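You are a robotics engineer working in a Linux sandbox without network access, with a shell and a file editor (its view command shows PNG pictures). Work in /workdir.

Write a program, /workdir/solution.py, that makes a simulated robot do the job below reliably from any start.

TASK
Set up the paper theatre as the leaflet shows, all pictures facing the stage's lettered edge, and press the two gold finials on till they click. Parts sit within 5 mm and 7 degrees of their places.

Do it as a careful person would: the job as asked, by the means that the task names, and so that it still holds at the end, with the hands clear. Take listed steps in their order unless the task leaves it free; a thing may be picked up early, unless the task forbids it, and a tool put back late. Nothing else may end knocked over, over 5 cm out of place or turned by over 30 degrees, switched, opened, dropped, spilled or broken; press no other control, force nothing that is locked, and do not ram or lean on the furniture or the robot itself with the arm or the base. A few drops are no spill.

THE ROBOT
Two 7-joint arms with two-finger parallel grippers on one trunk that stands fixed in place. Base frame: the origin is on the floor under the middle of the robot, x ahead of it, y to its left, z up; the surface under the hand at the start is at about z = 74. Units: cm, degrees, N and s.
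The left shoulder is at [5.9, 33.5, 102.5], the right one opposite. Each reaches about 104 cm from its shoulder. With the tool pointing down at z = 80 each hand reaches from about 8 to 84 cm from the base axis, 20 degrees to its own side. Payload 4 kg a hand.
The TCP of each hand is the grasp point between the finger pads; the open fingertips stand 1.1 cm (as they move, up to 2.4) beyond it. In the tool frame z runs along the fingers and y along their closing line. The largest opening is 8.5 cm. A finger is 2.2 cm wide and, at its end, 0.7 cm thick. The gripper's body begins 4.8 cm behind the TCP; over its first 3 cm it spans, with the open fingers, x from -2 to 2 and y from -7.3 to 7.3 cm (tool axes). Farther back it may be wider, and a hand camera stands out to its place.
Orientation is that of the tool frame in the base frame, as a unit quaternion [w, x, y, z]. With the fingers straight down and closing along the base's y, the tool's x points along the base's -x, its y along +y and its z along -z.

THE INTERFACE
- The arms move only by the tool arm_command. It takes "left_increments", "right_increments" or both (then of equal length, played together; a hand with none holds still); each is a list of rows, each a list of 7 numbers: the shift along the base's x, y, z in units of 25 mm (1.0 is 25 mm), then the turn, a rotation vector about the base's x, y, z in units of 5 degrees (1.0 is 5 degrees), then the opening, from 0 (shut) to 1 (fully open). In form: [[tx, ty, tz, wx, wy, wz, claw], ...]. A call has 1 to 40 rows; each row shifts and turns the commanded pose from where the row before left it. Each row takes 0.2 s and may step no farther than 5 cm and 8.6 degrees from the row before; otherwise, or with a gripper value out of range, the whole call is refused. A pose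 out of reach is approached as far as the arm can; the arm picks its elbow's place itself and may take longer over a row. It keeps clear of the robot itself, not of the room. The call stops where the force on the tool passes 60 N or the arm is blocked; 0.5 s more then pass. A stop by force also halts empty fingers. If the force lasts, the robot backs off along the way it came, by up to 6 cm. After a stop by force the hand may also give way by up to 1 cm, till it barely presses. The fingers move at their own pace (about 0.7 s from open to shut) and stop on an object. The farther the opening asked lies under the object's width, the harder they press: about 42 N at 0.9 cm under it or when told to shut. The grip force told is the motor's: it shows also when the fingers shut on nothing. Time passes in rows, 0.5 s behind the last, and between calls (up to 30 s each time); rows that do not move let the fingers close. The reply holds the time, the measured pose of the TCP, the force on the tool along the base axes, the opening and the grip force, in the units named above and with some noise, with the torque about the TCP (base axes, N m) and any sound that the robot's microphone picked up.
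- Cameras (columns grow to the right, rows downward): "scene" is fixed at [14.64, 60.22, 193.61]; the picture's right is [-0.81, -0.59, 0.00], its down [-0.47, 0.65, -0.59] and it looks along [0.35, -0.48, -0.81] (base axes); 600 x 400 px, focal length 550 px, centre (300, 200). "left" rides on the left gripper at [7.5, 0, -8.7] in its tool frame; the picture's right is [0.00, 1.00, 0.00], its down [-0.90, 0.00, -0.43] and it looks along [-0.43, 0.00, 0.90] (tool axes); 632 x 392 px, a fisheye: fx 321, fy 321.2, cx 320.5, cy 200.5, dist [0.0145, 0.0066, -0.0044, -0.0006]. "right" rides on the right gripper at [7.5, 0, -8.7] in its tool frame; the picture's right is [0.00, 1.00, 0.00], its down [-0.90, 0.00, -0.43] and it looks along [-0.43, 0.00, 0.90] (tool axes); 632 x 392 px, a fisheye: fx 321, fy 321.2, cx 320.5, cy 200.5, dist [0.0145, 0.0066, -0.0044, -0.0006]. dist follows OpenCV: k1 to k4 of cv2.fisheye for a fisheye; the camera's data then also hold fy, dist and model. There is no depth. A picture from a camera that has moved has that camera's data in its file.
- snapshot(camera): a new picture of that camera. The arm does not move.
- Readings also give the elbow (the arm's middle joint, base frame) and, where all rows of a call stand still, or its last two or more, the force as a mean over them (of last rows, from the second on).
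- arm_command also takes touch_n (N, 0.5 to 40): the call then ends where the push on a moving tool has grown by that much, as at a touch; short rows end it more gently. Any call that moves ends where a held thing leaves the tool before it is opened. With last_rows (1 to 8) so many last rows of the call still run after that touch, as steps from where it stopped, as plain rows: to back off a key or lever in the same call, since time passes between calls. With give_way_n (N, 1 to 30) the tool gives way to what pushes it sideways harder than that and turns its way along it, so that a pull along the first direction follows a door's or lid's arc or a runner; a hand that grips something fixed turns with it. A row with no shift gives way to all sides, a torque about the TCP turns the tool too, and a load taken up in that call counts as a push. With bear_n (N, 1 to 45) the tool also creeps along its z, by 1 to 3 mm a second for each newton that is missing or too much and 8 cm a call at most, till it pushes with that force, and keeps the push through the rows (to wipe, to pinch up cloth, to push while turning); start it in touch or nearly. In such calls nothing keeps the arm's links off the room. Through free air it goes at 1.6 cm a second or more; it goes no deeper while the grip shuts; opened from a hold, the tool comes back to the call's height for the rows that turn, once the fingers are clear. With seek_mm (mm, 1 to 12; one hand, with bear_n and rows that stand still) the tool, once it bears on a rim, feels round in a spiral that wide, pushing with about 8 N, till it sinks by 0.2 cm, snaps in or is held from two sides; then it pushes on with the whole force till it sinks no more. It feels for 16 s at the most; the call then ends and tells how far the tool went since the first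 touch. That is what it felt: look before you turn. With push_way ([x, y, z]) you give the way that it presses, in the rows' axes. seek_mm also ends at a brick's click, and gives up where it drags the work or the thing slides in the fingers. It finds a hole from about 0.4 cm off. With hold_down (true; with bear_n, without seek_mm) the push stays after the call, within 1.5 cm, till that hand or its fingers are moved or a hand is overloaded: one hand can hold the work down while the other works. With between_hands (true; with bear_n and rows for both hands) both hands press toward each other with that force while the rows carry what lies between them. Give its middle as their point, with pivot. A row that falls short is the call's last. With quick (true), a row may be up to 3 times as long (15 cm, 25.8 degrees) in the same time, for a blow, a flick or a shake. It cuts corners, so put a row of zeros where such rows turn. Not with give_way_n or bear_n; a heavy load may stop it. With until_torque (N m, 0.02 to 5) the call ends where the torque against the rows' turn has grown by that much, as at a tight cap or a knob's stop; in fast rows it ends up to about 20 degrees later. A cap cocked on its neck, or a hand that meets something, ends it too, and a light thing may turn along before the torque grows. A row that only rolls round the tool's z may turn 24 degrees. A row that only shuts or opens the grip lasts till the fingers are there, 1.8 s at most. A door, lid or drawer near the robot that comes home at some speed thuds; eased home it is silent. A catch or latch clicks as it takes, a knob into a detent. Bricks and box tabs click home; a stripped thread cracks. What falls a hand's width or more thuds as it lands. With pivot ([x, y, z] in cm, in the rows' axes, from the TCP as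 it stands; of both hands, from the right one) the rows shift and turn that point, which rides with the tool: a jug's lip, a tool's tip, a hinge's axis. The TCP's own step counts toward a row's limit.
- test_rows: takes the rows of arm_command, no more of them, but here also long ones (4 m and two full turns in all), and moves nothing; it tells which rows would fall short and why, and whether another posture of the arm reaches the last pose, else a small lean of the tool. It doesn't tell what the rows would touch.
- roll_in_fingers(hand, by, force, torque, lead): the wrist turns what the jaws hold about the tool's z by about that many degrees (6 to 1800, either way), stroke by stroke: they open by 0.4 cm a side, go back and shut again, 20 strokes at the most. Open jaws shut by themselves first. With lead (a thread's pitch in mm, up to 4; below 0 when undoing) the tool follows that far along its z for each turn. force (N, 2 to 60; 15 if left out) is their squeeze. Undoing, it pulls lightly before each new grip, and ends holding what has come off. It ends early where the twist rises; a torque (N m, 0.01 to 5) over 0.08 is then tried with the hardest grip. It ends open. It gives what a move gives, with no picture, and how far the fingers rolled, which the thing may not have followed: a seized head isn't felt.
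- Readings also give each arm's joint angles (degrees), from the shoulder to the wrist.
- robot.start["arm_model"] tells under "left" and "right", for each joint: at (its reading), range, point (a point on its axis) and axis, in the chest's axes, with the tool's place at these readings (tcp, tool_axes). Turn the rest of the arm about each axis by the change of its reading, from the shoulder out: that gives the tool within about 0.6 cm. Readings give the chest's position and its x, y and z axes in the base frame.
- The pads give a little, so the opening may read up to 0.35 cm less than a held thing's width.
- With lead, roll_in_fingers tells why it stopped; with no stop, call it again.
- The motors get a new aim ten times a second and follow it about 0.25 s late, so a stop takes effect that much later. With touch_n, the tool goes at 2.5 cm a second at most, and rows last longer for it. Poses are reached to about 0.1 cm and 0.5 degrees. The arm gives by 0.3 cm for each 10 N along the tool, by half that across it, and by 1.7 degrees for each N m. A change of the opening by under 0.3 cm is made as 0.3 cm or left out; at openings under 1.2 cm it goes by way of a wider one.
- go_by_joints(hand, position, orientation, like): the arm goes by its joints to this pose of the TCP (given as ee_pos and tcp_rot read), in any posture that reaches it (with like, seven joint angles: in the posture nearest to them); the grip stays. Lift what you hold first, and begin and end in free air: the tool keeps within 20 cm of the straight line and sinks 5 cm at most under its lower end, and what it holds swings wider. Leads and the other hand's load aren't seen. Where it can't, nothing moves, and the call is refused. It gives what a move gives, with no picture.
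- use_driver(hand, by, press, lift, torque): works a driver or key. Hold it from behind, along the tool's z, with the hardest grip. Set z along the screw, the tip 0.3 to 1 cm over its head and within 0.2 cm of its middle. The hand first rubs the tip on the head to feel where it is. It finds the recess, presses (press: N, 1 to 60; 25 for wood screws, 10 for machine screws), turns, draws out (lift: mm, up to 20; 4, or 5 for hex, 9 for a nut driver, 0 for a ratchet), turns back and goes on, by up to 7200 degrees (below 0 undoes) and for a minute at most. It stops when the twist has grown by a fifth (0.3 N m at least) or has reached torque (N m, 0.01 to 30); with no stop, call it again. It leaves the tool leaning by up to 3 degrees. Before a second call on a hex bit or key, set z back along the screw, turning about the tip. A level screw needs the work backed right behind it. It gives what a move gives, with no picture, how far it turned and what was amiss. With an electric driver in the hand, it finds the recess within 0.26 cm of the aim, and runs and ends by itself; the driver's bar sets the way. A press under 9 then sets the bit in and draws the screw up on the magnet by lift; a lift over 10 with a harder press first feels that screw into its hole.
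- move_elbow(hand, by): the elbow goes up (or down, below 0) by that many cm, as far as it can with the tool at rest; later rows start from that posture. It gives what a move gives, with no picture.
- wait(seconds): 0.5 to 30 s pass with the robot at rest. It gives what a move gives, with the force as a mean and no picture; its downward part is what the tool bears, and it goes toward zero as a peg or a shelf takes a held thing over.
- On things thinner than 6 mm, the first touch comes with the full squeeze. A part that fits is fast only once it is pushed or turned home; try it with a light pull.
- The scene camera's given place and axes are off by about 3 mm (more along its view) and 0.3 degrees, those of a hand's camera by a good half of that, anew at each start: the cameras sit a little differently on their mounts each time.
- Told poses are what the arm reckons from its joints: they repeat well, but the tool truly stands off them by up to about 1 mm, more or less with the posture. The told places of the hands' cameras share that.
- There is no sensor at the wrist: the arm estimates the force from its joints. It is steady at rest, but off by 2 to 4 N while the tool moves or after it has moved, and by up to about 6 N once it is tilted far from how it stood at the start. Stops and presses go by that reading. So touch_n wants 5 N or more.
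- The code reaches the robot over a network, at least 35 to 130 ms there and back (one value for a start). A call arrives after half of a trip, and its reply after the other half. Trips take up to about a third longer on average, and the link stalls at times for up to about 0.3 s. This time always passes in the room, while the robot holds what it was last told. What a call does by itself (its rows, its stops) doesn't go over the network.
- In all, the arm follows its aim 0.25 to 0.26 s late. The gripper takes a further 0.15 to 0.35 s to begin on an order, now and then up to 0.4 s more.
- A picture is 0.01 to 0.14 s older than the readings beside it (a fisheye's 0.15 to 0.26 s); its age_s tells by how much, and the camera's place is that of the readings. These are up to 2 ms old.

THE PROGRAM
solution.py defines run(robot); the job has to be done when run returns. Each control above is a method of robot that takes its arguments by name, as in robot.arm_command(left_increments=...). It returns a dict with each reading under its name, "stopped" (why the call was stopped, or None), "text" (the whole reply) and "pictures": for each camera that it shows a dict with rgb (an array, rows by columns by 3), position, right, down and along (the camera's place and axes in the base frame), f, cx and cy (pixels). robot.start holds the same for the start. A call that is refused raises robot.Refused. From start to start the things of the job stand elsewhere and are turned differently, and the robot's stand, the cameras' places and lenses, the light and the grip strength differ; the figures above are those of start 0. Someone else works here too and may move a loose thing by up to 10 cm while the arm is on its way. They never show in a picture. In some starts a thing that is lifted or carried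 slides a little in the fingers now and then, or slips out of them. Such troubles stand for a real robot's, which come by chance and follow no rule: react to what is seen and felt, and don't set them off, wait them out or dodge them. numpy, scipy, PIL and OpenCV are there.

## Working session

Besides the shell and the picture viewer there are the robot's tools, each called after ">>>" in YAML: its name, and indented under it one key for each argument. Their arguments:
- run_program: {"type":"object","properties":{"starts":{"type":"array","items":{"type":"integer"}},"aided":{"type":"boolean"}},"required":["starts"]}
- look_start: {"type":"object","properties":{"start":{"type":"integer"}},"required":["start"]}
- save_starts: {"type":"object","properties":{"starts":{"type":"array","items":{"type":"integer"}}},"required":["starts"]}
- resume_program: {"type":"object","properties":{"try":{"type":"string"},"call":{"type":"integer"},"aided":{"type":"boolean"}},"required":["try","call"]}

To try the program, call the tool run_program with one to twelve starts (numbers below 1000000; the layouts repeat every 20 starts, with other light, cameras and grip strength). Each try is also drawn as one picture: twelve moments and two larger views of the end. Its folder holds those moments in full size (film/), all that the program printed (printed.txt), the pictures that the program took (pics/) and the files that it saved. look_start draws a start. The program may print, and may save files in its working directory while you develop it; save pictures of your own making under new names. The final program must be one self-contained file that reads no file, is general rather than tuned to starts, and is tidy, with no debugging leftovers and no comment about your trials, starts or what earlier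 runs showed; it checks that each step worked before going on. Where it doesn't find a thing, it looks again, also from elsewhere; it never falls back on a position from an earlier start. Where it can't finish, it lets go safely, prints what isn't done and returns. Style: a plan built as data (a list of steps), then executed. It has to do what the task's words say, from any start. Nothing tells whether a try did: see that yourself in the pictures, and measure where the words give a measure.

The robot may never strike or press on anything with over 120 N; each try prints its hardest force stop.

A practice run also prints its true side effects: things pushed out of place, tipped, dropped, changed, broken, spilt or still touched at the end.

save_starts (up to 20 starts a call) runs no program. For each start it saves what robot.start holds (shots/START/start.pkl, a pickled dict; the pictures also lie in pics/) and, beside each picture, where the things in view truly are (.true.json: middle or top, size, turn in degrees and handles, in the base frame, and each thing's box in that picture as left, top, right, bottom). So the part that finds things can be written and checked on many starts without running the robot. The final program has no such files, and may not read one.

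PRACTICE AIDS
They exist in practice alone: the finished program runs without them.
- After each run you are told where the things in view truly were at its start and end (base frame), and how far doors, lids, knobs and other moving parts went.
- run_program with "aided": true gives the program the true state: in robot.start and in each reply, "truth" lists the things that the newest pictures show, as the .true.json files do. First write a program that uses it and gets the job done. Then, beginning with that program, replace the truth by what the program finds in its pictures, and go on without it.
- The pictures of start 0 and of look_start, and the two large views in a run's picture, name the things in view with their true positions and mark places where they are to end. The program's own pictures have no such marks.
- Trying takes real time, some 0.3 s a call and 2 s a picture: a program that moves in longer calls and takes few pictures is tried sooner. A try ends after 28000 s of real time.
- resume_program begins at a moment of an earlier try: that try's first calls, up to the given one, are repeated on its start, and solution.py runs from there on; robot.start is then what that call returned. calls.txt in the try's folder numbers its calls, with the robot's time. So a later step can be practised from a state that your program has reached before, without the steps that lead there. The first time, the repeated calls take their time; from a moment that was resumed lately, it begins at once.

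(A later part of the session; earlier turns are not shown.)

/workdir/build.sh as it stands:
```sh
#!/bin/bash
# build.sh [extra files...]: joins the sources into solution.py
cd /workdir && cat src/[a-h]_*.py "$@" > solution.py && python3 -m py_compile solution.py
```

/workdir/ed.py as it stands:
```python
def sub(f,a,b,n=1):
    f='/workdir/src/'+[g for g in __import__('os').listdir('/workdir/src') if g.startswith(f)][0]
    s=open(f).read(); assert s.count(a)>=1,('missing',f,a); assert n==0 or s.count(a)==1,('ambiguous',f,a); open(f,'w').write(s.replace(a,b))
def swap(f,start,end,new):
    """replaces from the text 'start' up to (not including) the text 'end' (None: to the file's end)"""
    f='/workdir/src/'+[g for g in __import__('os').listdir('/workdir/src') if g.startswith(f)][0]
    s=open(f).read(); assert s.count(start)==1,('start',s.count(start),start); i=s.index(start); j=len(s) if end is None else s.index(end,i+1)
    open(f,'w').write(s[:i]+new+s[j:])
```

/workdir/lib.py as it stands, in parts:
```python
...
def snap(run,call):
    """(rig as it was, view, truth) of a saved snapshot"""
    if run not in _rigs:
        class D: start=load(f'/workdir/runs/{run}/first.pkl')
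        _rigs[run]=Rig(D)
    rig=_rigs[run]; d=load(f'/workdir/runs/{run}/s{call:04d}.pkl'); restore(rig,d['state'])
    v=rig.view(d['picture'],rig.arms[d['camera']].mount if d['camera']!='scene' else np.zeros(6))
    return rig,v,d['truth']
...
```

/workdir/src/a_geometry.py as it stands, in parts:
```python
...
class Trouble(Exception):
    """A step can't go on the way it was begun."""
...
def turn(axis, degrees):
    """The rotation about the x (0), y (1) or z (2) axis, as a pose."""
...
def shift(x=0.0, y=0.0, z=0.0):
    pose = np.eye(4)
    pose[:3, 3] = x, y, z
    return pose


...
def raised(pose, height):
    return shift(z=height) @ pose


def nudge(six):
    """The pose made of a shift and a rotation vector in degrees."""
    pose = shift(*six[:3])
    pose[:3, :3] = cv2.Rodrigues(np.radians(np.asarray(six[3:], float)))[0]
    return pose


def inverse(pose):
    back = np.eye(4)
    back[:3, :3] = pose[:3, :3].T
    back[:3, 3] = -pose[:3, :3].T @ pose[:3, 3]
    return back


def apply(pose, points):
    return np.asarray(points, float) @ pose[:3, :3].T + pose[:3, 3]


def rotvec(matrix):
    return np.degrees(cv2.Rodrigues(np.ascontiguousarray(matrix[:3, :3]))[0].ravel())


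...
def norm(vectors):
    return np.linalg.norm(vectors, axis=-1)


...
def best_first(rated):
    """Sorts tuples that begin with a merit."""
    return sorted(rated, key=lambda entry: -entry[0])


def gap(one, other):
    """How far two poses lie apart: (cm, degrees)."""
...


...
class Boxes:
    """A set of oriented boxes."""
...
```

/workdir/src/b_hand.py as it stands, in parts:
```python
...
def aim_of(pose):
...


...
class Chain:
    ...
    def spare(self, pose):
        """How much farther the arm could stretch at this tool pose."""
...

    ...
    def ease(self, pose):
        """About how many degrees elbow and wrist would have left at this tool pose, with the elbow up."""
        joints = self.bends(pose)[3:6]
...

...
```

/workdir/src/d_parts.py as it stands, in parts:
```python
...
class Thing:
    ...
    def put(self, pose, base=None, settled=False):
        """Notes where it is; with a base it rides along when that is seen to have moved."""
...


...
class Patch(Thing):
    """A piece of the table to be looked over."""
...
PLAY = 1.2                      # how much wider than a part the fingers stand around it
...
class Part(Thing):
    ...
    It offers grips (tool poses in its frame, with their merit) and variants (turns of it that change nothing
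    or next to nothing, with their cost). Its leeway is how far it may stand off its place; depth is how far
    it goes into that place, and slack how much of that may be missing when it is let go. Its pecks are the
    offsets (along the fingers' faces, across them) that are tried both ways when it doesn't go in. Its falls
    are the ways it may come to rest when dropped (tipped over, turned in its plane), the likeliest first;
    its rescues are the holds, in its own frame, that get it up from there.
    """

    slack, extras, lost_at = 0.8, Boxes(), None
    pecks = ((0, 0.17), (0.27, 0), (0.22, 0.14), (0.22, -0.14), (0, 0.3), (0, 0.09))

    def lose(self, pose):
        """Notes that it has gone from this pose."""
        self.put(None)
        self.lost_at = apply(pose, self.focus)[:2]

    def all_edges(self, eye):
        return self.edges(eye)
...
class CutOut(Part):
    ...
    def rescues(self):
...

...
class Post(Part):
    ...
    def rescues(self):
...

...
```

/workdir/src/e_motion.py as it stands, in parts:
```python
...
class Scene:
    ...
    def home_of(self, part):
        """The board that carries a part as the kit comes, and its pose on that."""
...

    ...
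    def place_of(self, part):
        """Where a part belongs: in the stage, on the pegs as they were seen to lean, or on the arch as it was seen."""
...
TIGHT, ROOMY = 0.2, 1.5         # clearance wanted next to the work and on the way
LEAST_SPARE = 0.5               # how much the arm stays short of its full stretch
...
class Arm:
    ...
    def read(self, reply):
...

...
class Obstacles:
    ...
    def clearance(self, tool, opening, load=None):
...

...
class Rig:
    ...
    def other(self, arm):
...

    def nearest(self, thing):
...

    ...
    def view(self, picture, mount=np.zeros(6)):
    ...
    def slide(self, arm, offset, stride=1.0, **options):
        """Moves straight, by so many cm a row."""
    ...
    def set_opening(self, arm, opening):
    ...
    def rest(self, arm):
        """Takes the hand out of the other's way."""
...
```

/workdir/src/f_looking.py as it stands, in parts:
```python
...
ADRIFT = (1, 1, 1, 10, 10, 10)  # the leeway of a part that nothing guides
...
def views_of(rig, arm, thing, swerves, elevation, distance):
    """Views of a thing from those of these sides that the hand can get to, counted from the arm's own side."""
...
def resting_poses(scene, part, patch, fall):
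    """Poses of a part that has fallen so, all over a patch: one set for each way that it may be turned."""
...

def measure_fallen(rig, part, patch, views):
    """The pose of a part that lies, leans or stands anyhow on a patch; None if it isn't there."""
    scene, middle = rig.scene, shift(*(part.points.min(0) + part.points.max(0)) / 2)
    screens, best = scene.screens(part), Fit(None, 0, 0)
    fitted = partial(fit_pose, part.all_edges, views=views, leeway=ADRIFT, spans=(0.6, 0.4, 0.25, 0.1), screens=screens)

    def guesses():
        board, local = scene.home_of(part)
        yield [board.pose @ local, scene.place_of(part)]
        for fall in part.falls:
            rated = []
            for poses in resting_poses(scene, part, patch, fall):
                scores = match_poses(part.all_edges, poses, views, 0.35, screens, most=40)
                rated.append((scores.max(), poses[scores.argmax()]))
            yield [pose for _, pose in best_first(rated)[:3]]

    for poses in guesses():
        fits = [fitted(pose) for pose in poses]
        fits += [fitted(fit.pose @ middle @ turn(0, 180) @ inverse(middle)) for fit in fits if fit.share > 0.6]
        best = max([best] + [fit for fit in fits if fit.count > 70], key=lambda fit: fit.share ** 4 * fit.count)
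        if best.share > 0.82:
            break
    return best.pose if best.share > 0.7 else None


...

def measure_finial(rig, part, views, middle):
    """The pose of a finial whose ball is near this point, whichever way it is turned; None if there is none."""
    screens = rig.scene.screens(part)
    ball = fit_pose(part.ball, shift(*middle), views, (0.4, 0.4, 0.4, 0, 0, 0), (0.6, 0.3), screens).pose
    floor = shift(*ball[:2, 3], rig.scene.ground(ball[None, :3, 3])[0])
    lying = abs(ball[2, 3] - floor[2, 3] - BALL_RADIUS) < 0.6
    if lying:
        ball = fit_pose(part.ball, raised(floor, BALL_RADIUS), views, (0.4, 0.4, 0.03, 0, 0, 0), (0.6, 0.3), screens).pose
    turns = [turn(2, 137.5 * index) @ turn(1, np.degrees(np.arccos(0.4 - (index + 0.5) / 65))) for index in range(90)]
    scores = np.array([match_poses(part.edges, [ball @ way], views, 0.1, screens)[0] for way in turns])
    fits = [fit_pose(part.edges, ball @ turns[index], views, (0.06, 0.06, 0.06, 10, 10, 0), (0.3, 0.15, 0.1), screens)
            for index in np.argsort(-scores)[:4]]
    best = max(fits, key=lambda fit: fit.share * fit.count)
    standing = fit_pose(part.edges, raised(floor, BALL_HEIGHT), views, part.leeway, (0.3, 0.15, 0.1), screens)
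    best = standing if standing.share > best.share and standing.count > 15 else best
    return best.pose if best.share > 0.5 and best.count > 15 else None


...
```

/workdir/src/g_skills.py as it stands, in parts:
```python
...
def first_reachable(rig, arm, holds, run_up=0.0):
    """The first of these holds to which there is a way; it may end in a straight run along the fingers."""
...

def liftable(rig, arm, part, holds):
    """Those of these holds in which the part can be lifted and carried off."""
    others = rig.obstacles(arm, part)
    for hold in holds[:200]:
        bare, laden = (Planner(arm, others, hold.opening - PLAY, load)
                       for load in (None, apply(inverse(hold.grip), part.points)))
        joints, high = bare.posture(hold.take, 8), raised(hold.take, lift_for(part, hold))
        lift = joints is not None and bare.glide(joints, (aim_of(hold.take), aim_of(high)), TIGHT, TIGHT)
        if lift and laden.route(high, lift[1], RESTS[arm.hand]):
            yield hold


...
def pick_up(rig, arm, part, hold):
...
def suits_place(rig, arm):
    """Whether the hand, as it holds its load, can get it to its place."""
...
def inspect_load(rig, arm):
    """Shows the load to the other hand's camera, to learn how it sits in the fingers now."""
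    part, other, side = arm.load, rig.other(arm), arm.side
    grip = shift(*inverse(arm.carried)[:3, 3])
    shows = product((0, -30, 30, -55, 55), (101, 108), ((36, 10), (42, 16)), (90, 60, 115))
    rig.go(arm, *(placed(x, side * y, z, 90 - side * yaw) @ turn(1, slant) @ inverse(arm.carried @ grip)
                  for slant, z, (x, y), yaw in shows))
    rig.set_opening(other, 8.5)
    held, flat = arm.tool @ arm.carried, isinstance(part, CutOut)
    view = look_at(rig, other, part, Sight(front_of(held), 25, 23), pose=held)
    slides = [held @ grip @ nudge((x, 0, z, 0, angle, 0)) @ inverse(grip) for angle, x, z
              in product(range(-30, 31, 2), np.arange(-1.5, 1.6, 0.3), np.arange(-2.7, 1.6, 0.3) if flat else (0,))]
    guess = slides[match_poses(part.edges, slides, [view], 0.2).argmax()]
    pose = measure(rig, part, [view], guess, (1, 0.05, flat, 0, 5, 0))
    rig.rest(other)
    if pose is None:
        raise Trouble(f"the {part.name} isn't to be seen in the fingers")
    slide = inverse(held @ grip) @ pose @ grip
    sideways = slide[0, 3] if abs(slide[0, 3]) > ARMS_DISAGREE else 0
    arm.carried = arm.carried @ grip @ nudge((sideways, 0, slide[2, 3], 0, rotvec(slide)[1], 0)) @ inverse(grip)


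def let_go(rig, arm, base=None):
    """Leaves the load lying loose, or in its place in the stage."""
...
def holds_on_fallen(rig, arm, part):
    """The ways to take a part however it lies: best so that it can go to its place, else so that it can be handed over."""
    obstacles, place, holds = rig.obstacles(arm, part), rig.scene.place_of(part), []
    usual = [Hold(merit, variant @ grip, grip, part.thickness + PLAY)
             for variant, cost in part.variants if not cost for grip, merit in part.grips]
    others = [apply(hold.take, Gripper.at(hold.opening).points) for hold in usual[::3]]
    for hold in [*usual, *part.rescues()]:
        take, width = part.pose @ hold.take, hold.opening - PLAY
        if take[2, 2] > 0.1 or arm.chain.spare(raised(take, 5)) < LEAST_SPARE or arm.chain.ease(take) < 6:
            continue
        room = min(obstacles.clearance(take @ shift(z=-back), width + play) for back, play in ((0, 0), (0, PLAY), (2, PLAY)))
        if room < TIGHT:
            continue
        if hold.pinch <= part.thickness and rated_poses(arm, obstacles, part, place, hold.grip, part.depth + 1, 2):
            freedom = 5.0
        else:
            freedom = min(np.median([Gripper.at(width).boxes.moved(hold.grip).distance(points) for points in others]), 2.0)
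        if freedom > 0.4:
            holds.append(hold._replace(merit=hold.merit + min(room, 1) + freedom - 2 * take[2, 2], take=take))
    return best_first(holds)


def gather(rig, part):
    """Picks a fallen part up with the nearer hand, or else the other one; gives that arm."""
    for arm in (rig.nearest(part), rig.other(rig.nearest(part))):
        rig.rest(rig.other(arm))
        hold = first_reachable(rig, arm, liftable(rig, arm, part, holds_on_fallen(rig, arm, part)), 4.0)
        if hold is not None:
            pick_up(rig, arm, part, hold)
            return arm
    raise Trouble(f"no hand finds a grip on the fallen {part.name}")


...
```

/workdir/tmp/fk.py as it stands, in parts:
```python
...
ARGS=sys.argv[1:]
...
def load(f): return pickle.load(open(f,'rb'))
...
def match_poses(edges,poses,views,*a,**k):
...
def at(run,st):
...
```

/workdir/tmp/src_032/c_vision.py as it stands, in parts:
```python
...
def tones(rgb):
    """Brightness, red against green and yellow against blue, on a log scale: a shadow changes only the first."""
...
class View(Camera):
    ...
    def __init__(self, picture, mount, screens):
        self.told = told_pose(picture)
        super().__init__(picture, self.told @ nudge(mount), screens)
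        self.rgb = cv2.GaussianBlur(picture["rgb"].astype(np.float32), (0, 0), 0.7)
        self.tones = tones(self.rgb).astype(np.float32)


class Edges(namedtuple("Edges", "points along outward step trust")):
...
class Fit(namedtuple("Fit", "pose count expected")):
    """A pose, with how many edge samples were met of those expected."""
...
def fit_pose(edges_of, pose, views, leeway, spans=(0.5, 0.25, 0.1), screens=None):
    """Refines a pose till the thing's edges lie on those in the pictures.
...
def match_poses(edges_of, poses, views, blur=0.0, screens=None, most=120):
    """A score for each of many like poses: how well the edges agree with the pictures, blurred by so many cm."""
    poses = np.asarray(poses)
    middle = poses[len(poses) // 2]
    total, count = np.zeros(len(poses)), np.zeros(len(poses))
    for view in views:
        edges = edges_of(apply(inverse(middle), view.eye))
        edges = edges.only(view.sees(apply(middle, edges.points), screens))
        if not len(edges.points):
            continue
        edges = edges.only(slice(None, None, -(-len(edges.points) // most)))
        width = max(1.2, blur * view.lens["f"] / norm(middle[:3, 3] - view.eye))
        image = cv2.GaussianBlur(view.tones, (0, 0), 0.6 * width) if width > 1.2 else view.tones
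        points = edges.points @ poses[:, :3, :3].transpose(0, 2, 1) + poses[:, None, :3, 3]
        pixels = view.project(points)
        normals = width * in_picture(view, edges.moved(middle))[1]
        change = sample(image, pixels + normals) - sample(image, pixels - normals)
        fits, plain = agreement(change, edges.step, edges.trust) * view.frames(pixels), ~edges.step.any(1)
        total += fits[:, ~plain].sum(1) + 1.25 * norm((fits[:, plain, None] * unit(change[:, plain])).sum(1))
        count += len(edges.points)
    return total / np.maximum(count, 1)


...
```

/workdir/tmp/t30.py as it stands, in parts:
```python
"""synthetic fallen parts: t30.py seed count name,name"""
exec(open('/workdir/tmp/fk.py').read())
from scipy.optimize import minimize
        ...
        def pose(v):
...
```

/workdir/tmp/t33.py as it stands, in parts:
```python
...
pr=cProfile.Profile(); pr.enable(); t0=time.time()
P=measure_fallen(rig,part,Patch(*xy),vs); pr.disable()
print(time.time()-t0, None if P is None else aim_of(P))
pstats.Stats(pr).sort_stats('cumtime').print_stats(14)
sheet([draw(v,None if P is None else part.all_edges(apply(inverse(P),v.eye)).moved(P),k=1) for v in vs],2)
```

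```bash
cd /workdir; cat > tmp/e.py <<'E'
from ed import *
sub('a','''    return np.linalg.norm(vectors, axis=-1)''','''    return np.sqrt(np.einsum("...i,...i", vectors, vectors))''')
sub('c','''        self.tones = tones(self.rgb).astype(np.float32)
''','''        self.tones = tones(self.rgb).astype(np.float32)
        self.blurred = cache(partial(cv2.GaussianBlur, self.tones, (0, 0)))
''')
sub('c','''        image = cv2.GaussianBlur(view.tones, (0, 0), 0.6 * width) if width > 1.2 else view.tones
''','''        image = view.blurred(round(0.6 * width, 1)) if width > 1.2 else view.tones
''')
swap('f','def measure_fallen','def measure_finial','''def measure_fallen(rig, part, patch, views, falls):
    """The pose of a part that is where it was, or has come to rest on a patch in one of these ways; else None."""
    scene, middle = rig.scene, shift(*(part.points.min(0) + part.points.max(0)) / 2)
    screens, best = scene.screens(part), Fit(None, 0, 0)
    fitted = partial(fit_pose, part.all_edges, views=views, leeway=ADRIFT, spans=(0.6, 0.4, 0.25, 0.1), screens=screens)

    def guesses():
        board, local = scene.home_of(part)
        yield [board.pose @ local, scene.place_of(part)] + ([] if part.pose is None else [part.pose])
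        for fall in falls:
            rated = []
            for poses in resting_poses(scene, part, patch, fall):
                scores = match_poses(part.all_edges, poses, views, 0.35, screens, most=40)
                rated.append((scores.max(), poses[scores.argmax()]))
            yield [pose for _, pose in best_first(rated)[:3]]

    for poses in guesses():
        fits = [fitted(pose) for pose in poses]
        if isinstance(part, Post):
            fits += [fitted(fit.pose @ middle @ turn(0, 180) @ inverse(middle)) for fit in fits if fit.share > 0.6]
        best = max([best] + [fit for fit in fits if fit.count > 70], key=lambda fit: fit.share ** 4 * fit.count)
        if best.share > 0.82:
            break
    return best.pose if best.share > 0.7 else None


def find_fallen(rig, part):
    """Searches well where the part was lost, then briefly all round that, and looks at what it finds from close by."""
    for step in sorted(product((0, -1, 1), repeat=2), key=norm):
        patch = Patch(*part.lost_at + 14 * np.array(step))
        arm = rig.nearest(patch)
        rig.rest(rig.other(arm))
        rig.set_opening(arm, 8.5)
        views = list(islice(views_of(rig, arm, patch, (0, -90, 90, 180, -45, 45), 60, 31), 4))
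        part.put(measure_fallen(rig, part, patch, views, part.falls[:3] if any(step) else part.falls) if views else None)
        if part.pose is not None:
            close = Patch(*apply(part.pose, part.focus)[:2], radius=5)
            views += islice(views_of(rig, arm, close, (45, -45, 135, -135), 58, 21), 2)
            fit = fit_pose(part.all_edges, part.pose, views, ADRIFT, screens=rig.scene.screens(part))
            part.put(fit.pose if fit.share > 0.65 and fit.count > 70 else None)
        if part.pose is not None:
            return
    raise Trouble(f"the {part.name} is nowhere to be seen")


''')
sub('g','''    arm.carried = arm.carried @ grip @ nudge((sideways, 0, slide[2, 3], 0, rotvec(slide)[1], 0)) @ inverse(grip)
''','''    arm.carried = arm.carried @ grip @ nudge((sideways, 0, slide[2, 3], 0, rotvec(slide)[1], 0)) @ inverse(grip)
    if not suits_place(rig, arm):
        rig.rest(arm)
''')
E
cat ed.py; PYTHONPATH=$PYTHONPATH:/workdir python3 tmp/e.py; grep -n "def measure_finial" -B3 src/f_looking.py
cat > tmp/t34.py <<'E'
exec(open('/workdir/tmp/fk.py').read())
run,call,name=ARGS[0],int(ARGS[1]),ARGS[2].replace('_',' ')
d=load(f'/workdir/runs/{run}/s{call:04d}.pkl'); rig=at(run,d['state']); part=rig.scene.parts[name]
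print(aim_of(part.pose), apply(part.pose,part.focus), 'up',part.pose[:3,2])
from collections import Counter
for arm in rig.arms.values():
    rig.rest(rig.other(arm))
    obstacles=rig.obstacles(arm,part); C=Counter(); best=[]
    for hold in part.rescues():
        take,width=part.pose@hold.take,hold.opening-PLAY
        if take[2,2]>.1: continue
        if arm.chain.spare(raised(take,5))<LEAST_SPARE: C['reach']+=1; continue
        if arm.chain.ease(take)<6: C['ease']+=1; continue
        rooms=[obstacles.clearance(take@shift(z=-b),width+p) for b,p in ((0,0),(0,PLAY),(2,PLAY))]
        C['room' if min(rooms)<TIGHT else 'ok']+=1
        if hold.pinch: best.append((min(rooms),rooms,hold.pinch,aim_of(take)))
    print(arm.hand,C)
    for b in sorted(best,key=lambda b:-b[0])[:4]: print('  ',np.array(b[1]),round(b[2],1),b[3])
    H=holds_on_fallen(rig,arm,part); L=list(islice(liftable(rig,arm,part,H),50)); print('  holds',len(H),'liftable',len(L),'reach',first_reachable(rig,arm,L,4.0) is not None)
E
(timeout 300 python3 tmp/t34.py 034_start186 133 apple_tree > tmp/o1.txt 2>&1 &) ; timeout 300 python3 tmp/t34.py 034_start182 365 first_post; sleep 5; cat tmp/o1.txt
```

```text
def sub(f,a,b,n=1):
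    f='/workdir/src/'+[g for g in __import__('os').listdir('/workdir/src') if g.startswith(f)][0]
    s=open(f).read(); assert s.count(a)>=1,('missing',f,a); assert n==0 or s.count(a)==1,('ambiguous',f,a); open(f,'w').write(s.replace(a,b))
def swap(f,start,end,new):
    """replaces from the text 'start' up to (not including) the text 'end' (None: to the file's end)"""
    f='/workdir/src/'+[g for g in __import__('os').listdir('/workdir/src') if g.startswith(f)][0]
    s=open(f).read(); assert s.count(start)==1,('start',s.count(start),start); i=s.index(start); j=len(s) if end is None else s.index(end,i+1)
    open(f,'w').write(s[:i]+new+s[j:])
307-    raise Trouble(f"the {part.name} is nowhere to be seen")
308-
309-
310:def measure_finial(rig, part, views, middle):
[  81.5  -12.6   74.5 -178.1 -174.5   89.3] [82.2 -0.6 74.7] up [0.1 1.  0. ]
left Counter({'reach': 310, 'room': 165, 'ease': 32})
   [ 0.1 -0.2  0.1] 1.4 [ 81.    1.5  77.   86.1   0.8 -29.9]
   [-0.  -0.3 -0.3] 1.4 [ 80.7  -2.5  77.   86.1   0.8 -29.9]
   [-0.1 -0.4 -0.3] 1.4 [ 80.5  -5.5  77.  -93.9  -0.8  29.9]
   [-0.1 -0.4 -0.3] 1.4 [ 80.5  -5.5  77.   86.1   0.8 -29.9]
  holds 0 liftable 0 reach False
right Counter({'reach': 373, 'room': 112, 'ease': 22})
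   [ 0.1 -0.2  0.1] 1.4 [ 81.    1.5  77.   86.1   0.8 -29.9]
   [-0.1 -0.3 -0.3] 1.4 [ 81.    0.5  76.9 -93.9 -20.8  29.9]
   [-0.1 -0.3 -0.3] 1.4 [ 81.    0.5  76.9  86.1  20.8 -29.9]
   [-0.  -0.3 -0.3] 1.4 [ 80.7  -2.5  77.   86.1   0.8 -29.9]
  holds 0 liftable 0 reach False
[  72.2  -18.    74.2 -137.8   44.6  -88.9] [ 64.7 -17.6  74.1] up [-1.   0.1 -0. ]
left Counter({'reach': 836, 'room': 422, 'ease': 48})
   [-0.4 -0.4 -0.3] 6.8 [ 62.9 -17.   76.  116.9 -15.1  -0.3]
   [-0.4 -0.4 -0.3] 6.8 [ 62.9 -17.   76.  -63.1  15.1   0.3]
   [-0.6 -0.7 -0.4] 6.5 [ 63.3 -17.5  76.1 -48.1  15.1   0. ]
   [-0.6 -0.7 -0.4] 6.5 [ 63.3 -17.5  76.1 131.9 -15.1  -0. ]
  holds 0 liftable 0 reach False
right Counter({'room': 784, 'reach': 450, 'ease': 72})
   [0.2 0.2 0.5] 1.4 [ 67.5 -17.7  76.8 176.9 -14.8   0.8]
   [0.2 0.2 0.5] 1.4 [ 67.5 -17.7  76.8  -3.1  14.8  -0.8]
   [0.4 0.2 1. ] 1.4 [ 68.2 -17.8  76.9  -3.1   0.8  -0.8]
   [0.4 0.2 1. ] 1.4 [ 68.2 -17.8  76.9 176.9  -0.8   0.8]
  holds 0 liftable 0 reach False
```

```bash
cd /workdir; cat > tmp/e.py <<'E'
from ed import *
sub('g','''        room = min(obstacles.clearance(take @ shift(z=-back), width + play) for back, play in ((0, 0), (0, PLAY), (2, PLAY)))
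''','''        room = min(obstacles.clearance(take @ shift(z=-back), width + play) + play / 8
                   for back, play in ((0, 0), (0, PLAY), (2, PLAY)))
''')
sub('g','''            holds.append(hold._replace(merit=hold.merit + min(room, 1) + freedom - 2 * take[2, 2], take=take))
''','''            failures = sum(gap(hold.grip, grip)[0] < 1.2 for grip in part.rescued_by)
            holds.append(hold._replace(merit=hold.merit + min(room, 1) + freedom - 2 * take[2, 2] - failures, take=take))
''')
sub('g','''        if hold is not None:
            pick_up(rig, arm, part, hold)
            return arm
''','''        if hold is not None:
            part.rescued_by += (hold.grip,)
            pick_up(rig, arm, part, hold)
            return arm
''')
sub('d','''    slack, extras, lost_at = 0.8, Boxes(), None
''','''    slack, extras, lost_at, rescued_by = 0.8, Boxes(), None, ()
''')
E
PYTHONPATH=$PYTHONPATH:/workdir python3 tmp/e.py; sed -i 's/P=measure_fallen(rig,part,Patch(\*xy),vs)/P=measure_fallen(rig,part,Patch(*xy),vs,part.falls)/; s/print_stats(14)/print_stats(0)/' tmp/t33.py
(timeout 300 python3 tmp/t34.py 034_start186 133 apple_tree | tail -1 > tmp/o1.txt 2>&1; for a in "181 141 backdrop" "190 209 backdrop"; do set -- $a; timeout 200 python3 tmp/t33.py 034_start$1 $2 $3 2>&1 | head -2 >> tmp/o1.txt; done ) & timeout 300 python3 tmp/t33.py 034_start186 235 backdrop 2>&1 | head -2; wait; cat tmp/o1.txt; grep -n "lose(" src/*.py; sed -n '/def _send\|def _call\|def drive/,/def slide/p' src/e_motion.py | head -70
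```

```text
[226, 229, 232, 235] [58.05 -3.92]
90.28880143165588 None
  holds 4 liftable 4 reach True
[132, 135, 138, 141] [60.84  6.78]
92.00035762786865 [  73.88   32.25   74.59  -97.04 -179.83    0.35]
[200, 203, 206, 209] [63.17  3.92]
90.8471667766571 [  73.57   26.51   74.48 -102.49 -179.7    -0.15]
src/d_parts.py:240:    def lose(self, pose):
src/e_motion.py:329:            lost.lose(arm.tool @ arm.carried)
src/g_skills.py:118:        part.lose(part.pose)
src/g_skills.py:282:        part.lose(part.pose)
    def drive(self, arm, poses, still=0, **options):
        """Moves through tool poses."""
        moves = [[*(after[:3, 3] - before[:3, 3]), *rotvec(after @ inverse(before))]
                 for before, after in zip([arm.sent, *poses], poses)]
        return self.command(arm, moves + [np.zeros(6)] * still, **options)

    def slide(self, arm, offset, stride=1.0, **options):
```

```bash
cd /workdir; ./build.sh && wc -l solution.py && awk 'length>125{print FILENAME": "FNR}' solution.py; rm -rf tmp/src_035; cp -r src tmp/src_035; cp solution.py tmp/solution_035.py; python3 - <<'E'
import ast,re
s=open('/workdir/solution.py').read(); t=ast.parse(s)
names=set()
for n in ast.walk(t):
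    if isinstance(n,(ast.FunctionDef,ast.ClassDef)): names.add(n.name)
for n in t.body:
    if isinstance(n,ast.Assign):
        for x in ast.walk(n.targets[0]):
            if isinstance(x,ast.Name): names.add(x.id)
    if isinstance(n,(ast.Import,ast.ImportFrom)):
        for a in n.names: names.add(a.asname or a.name)
print([n for n in names if len(re.findall(r'\b'+n+r'\b',s))<2])
E
```

```text
2500 solution.py
solution.py: 2198
['__add__']
```

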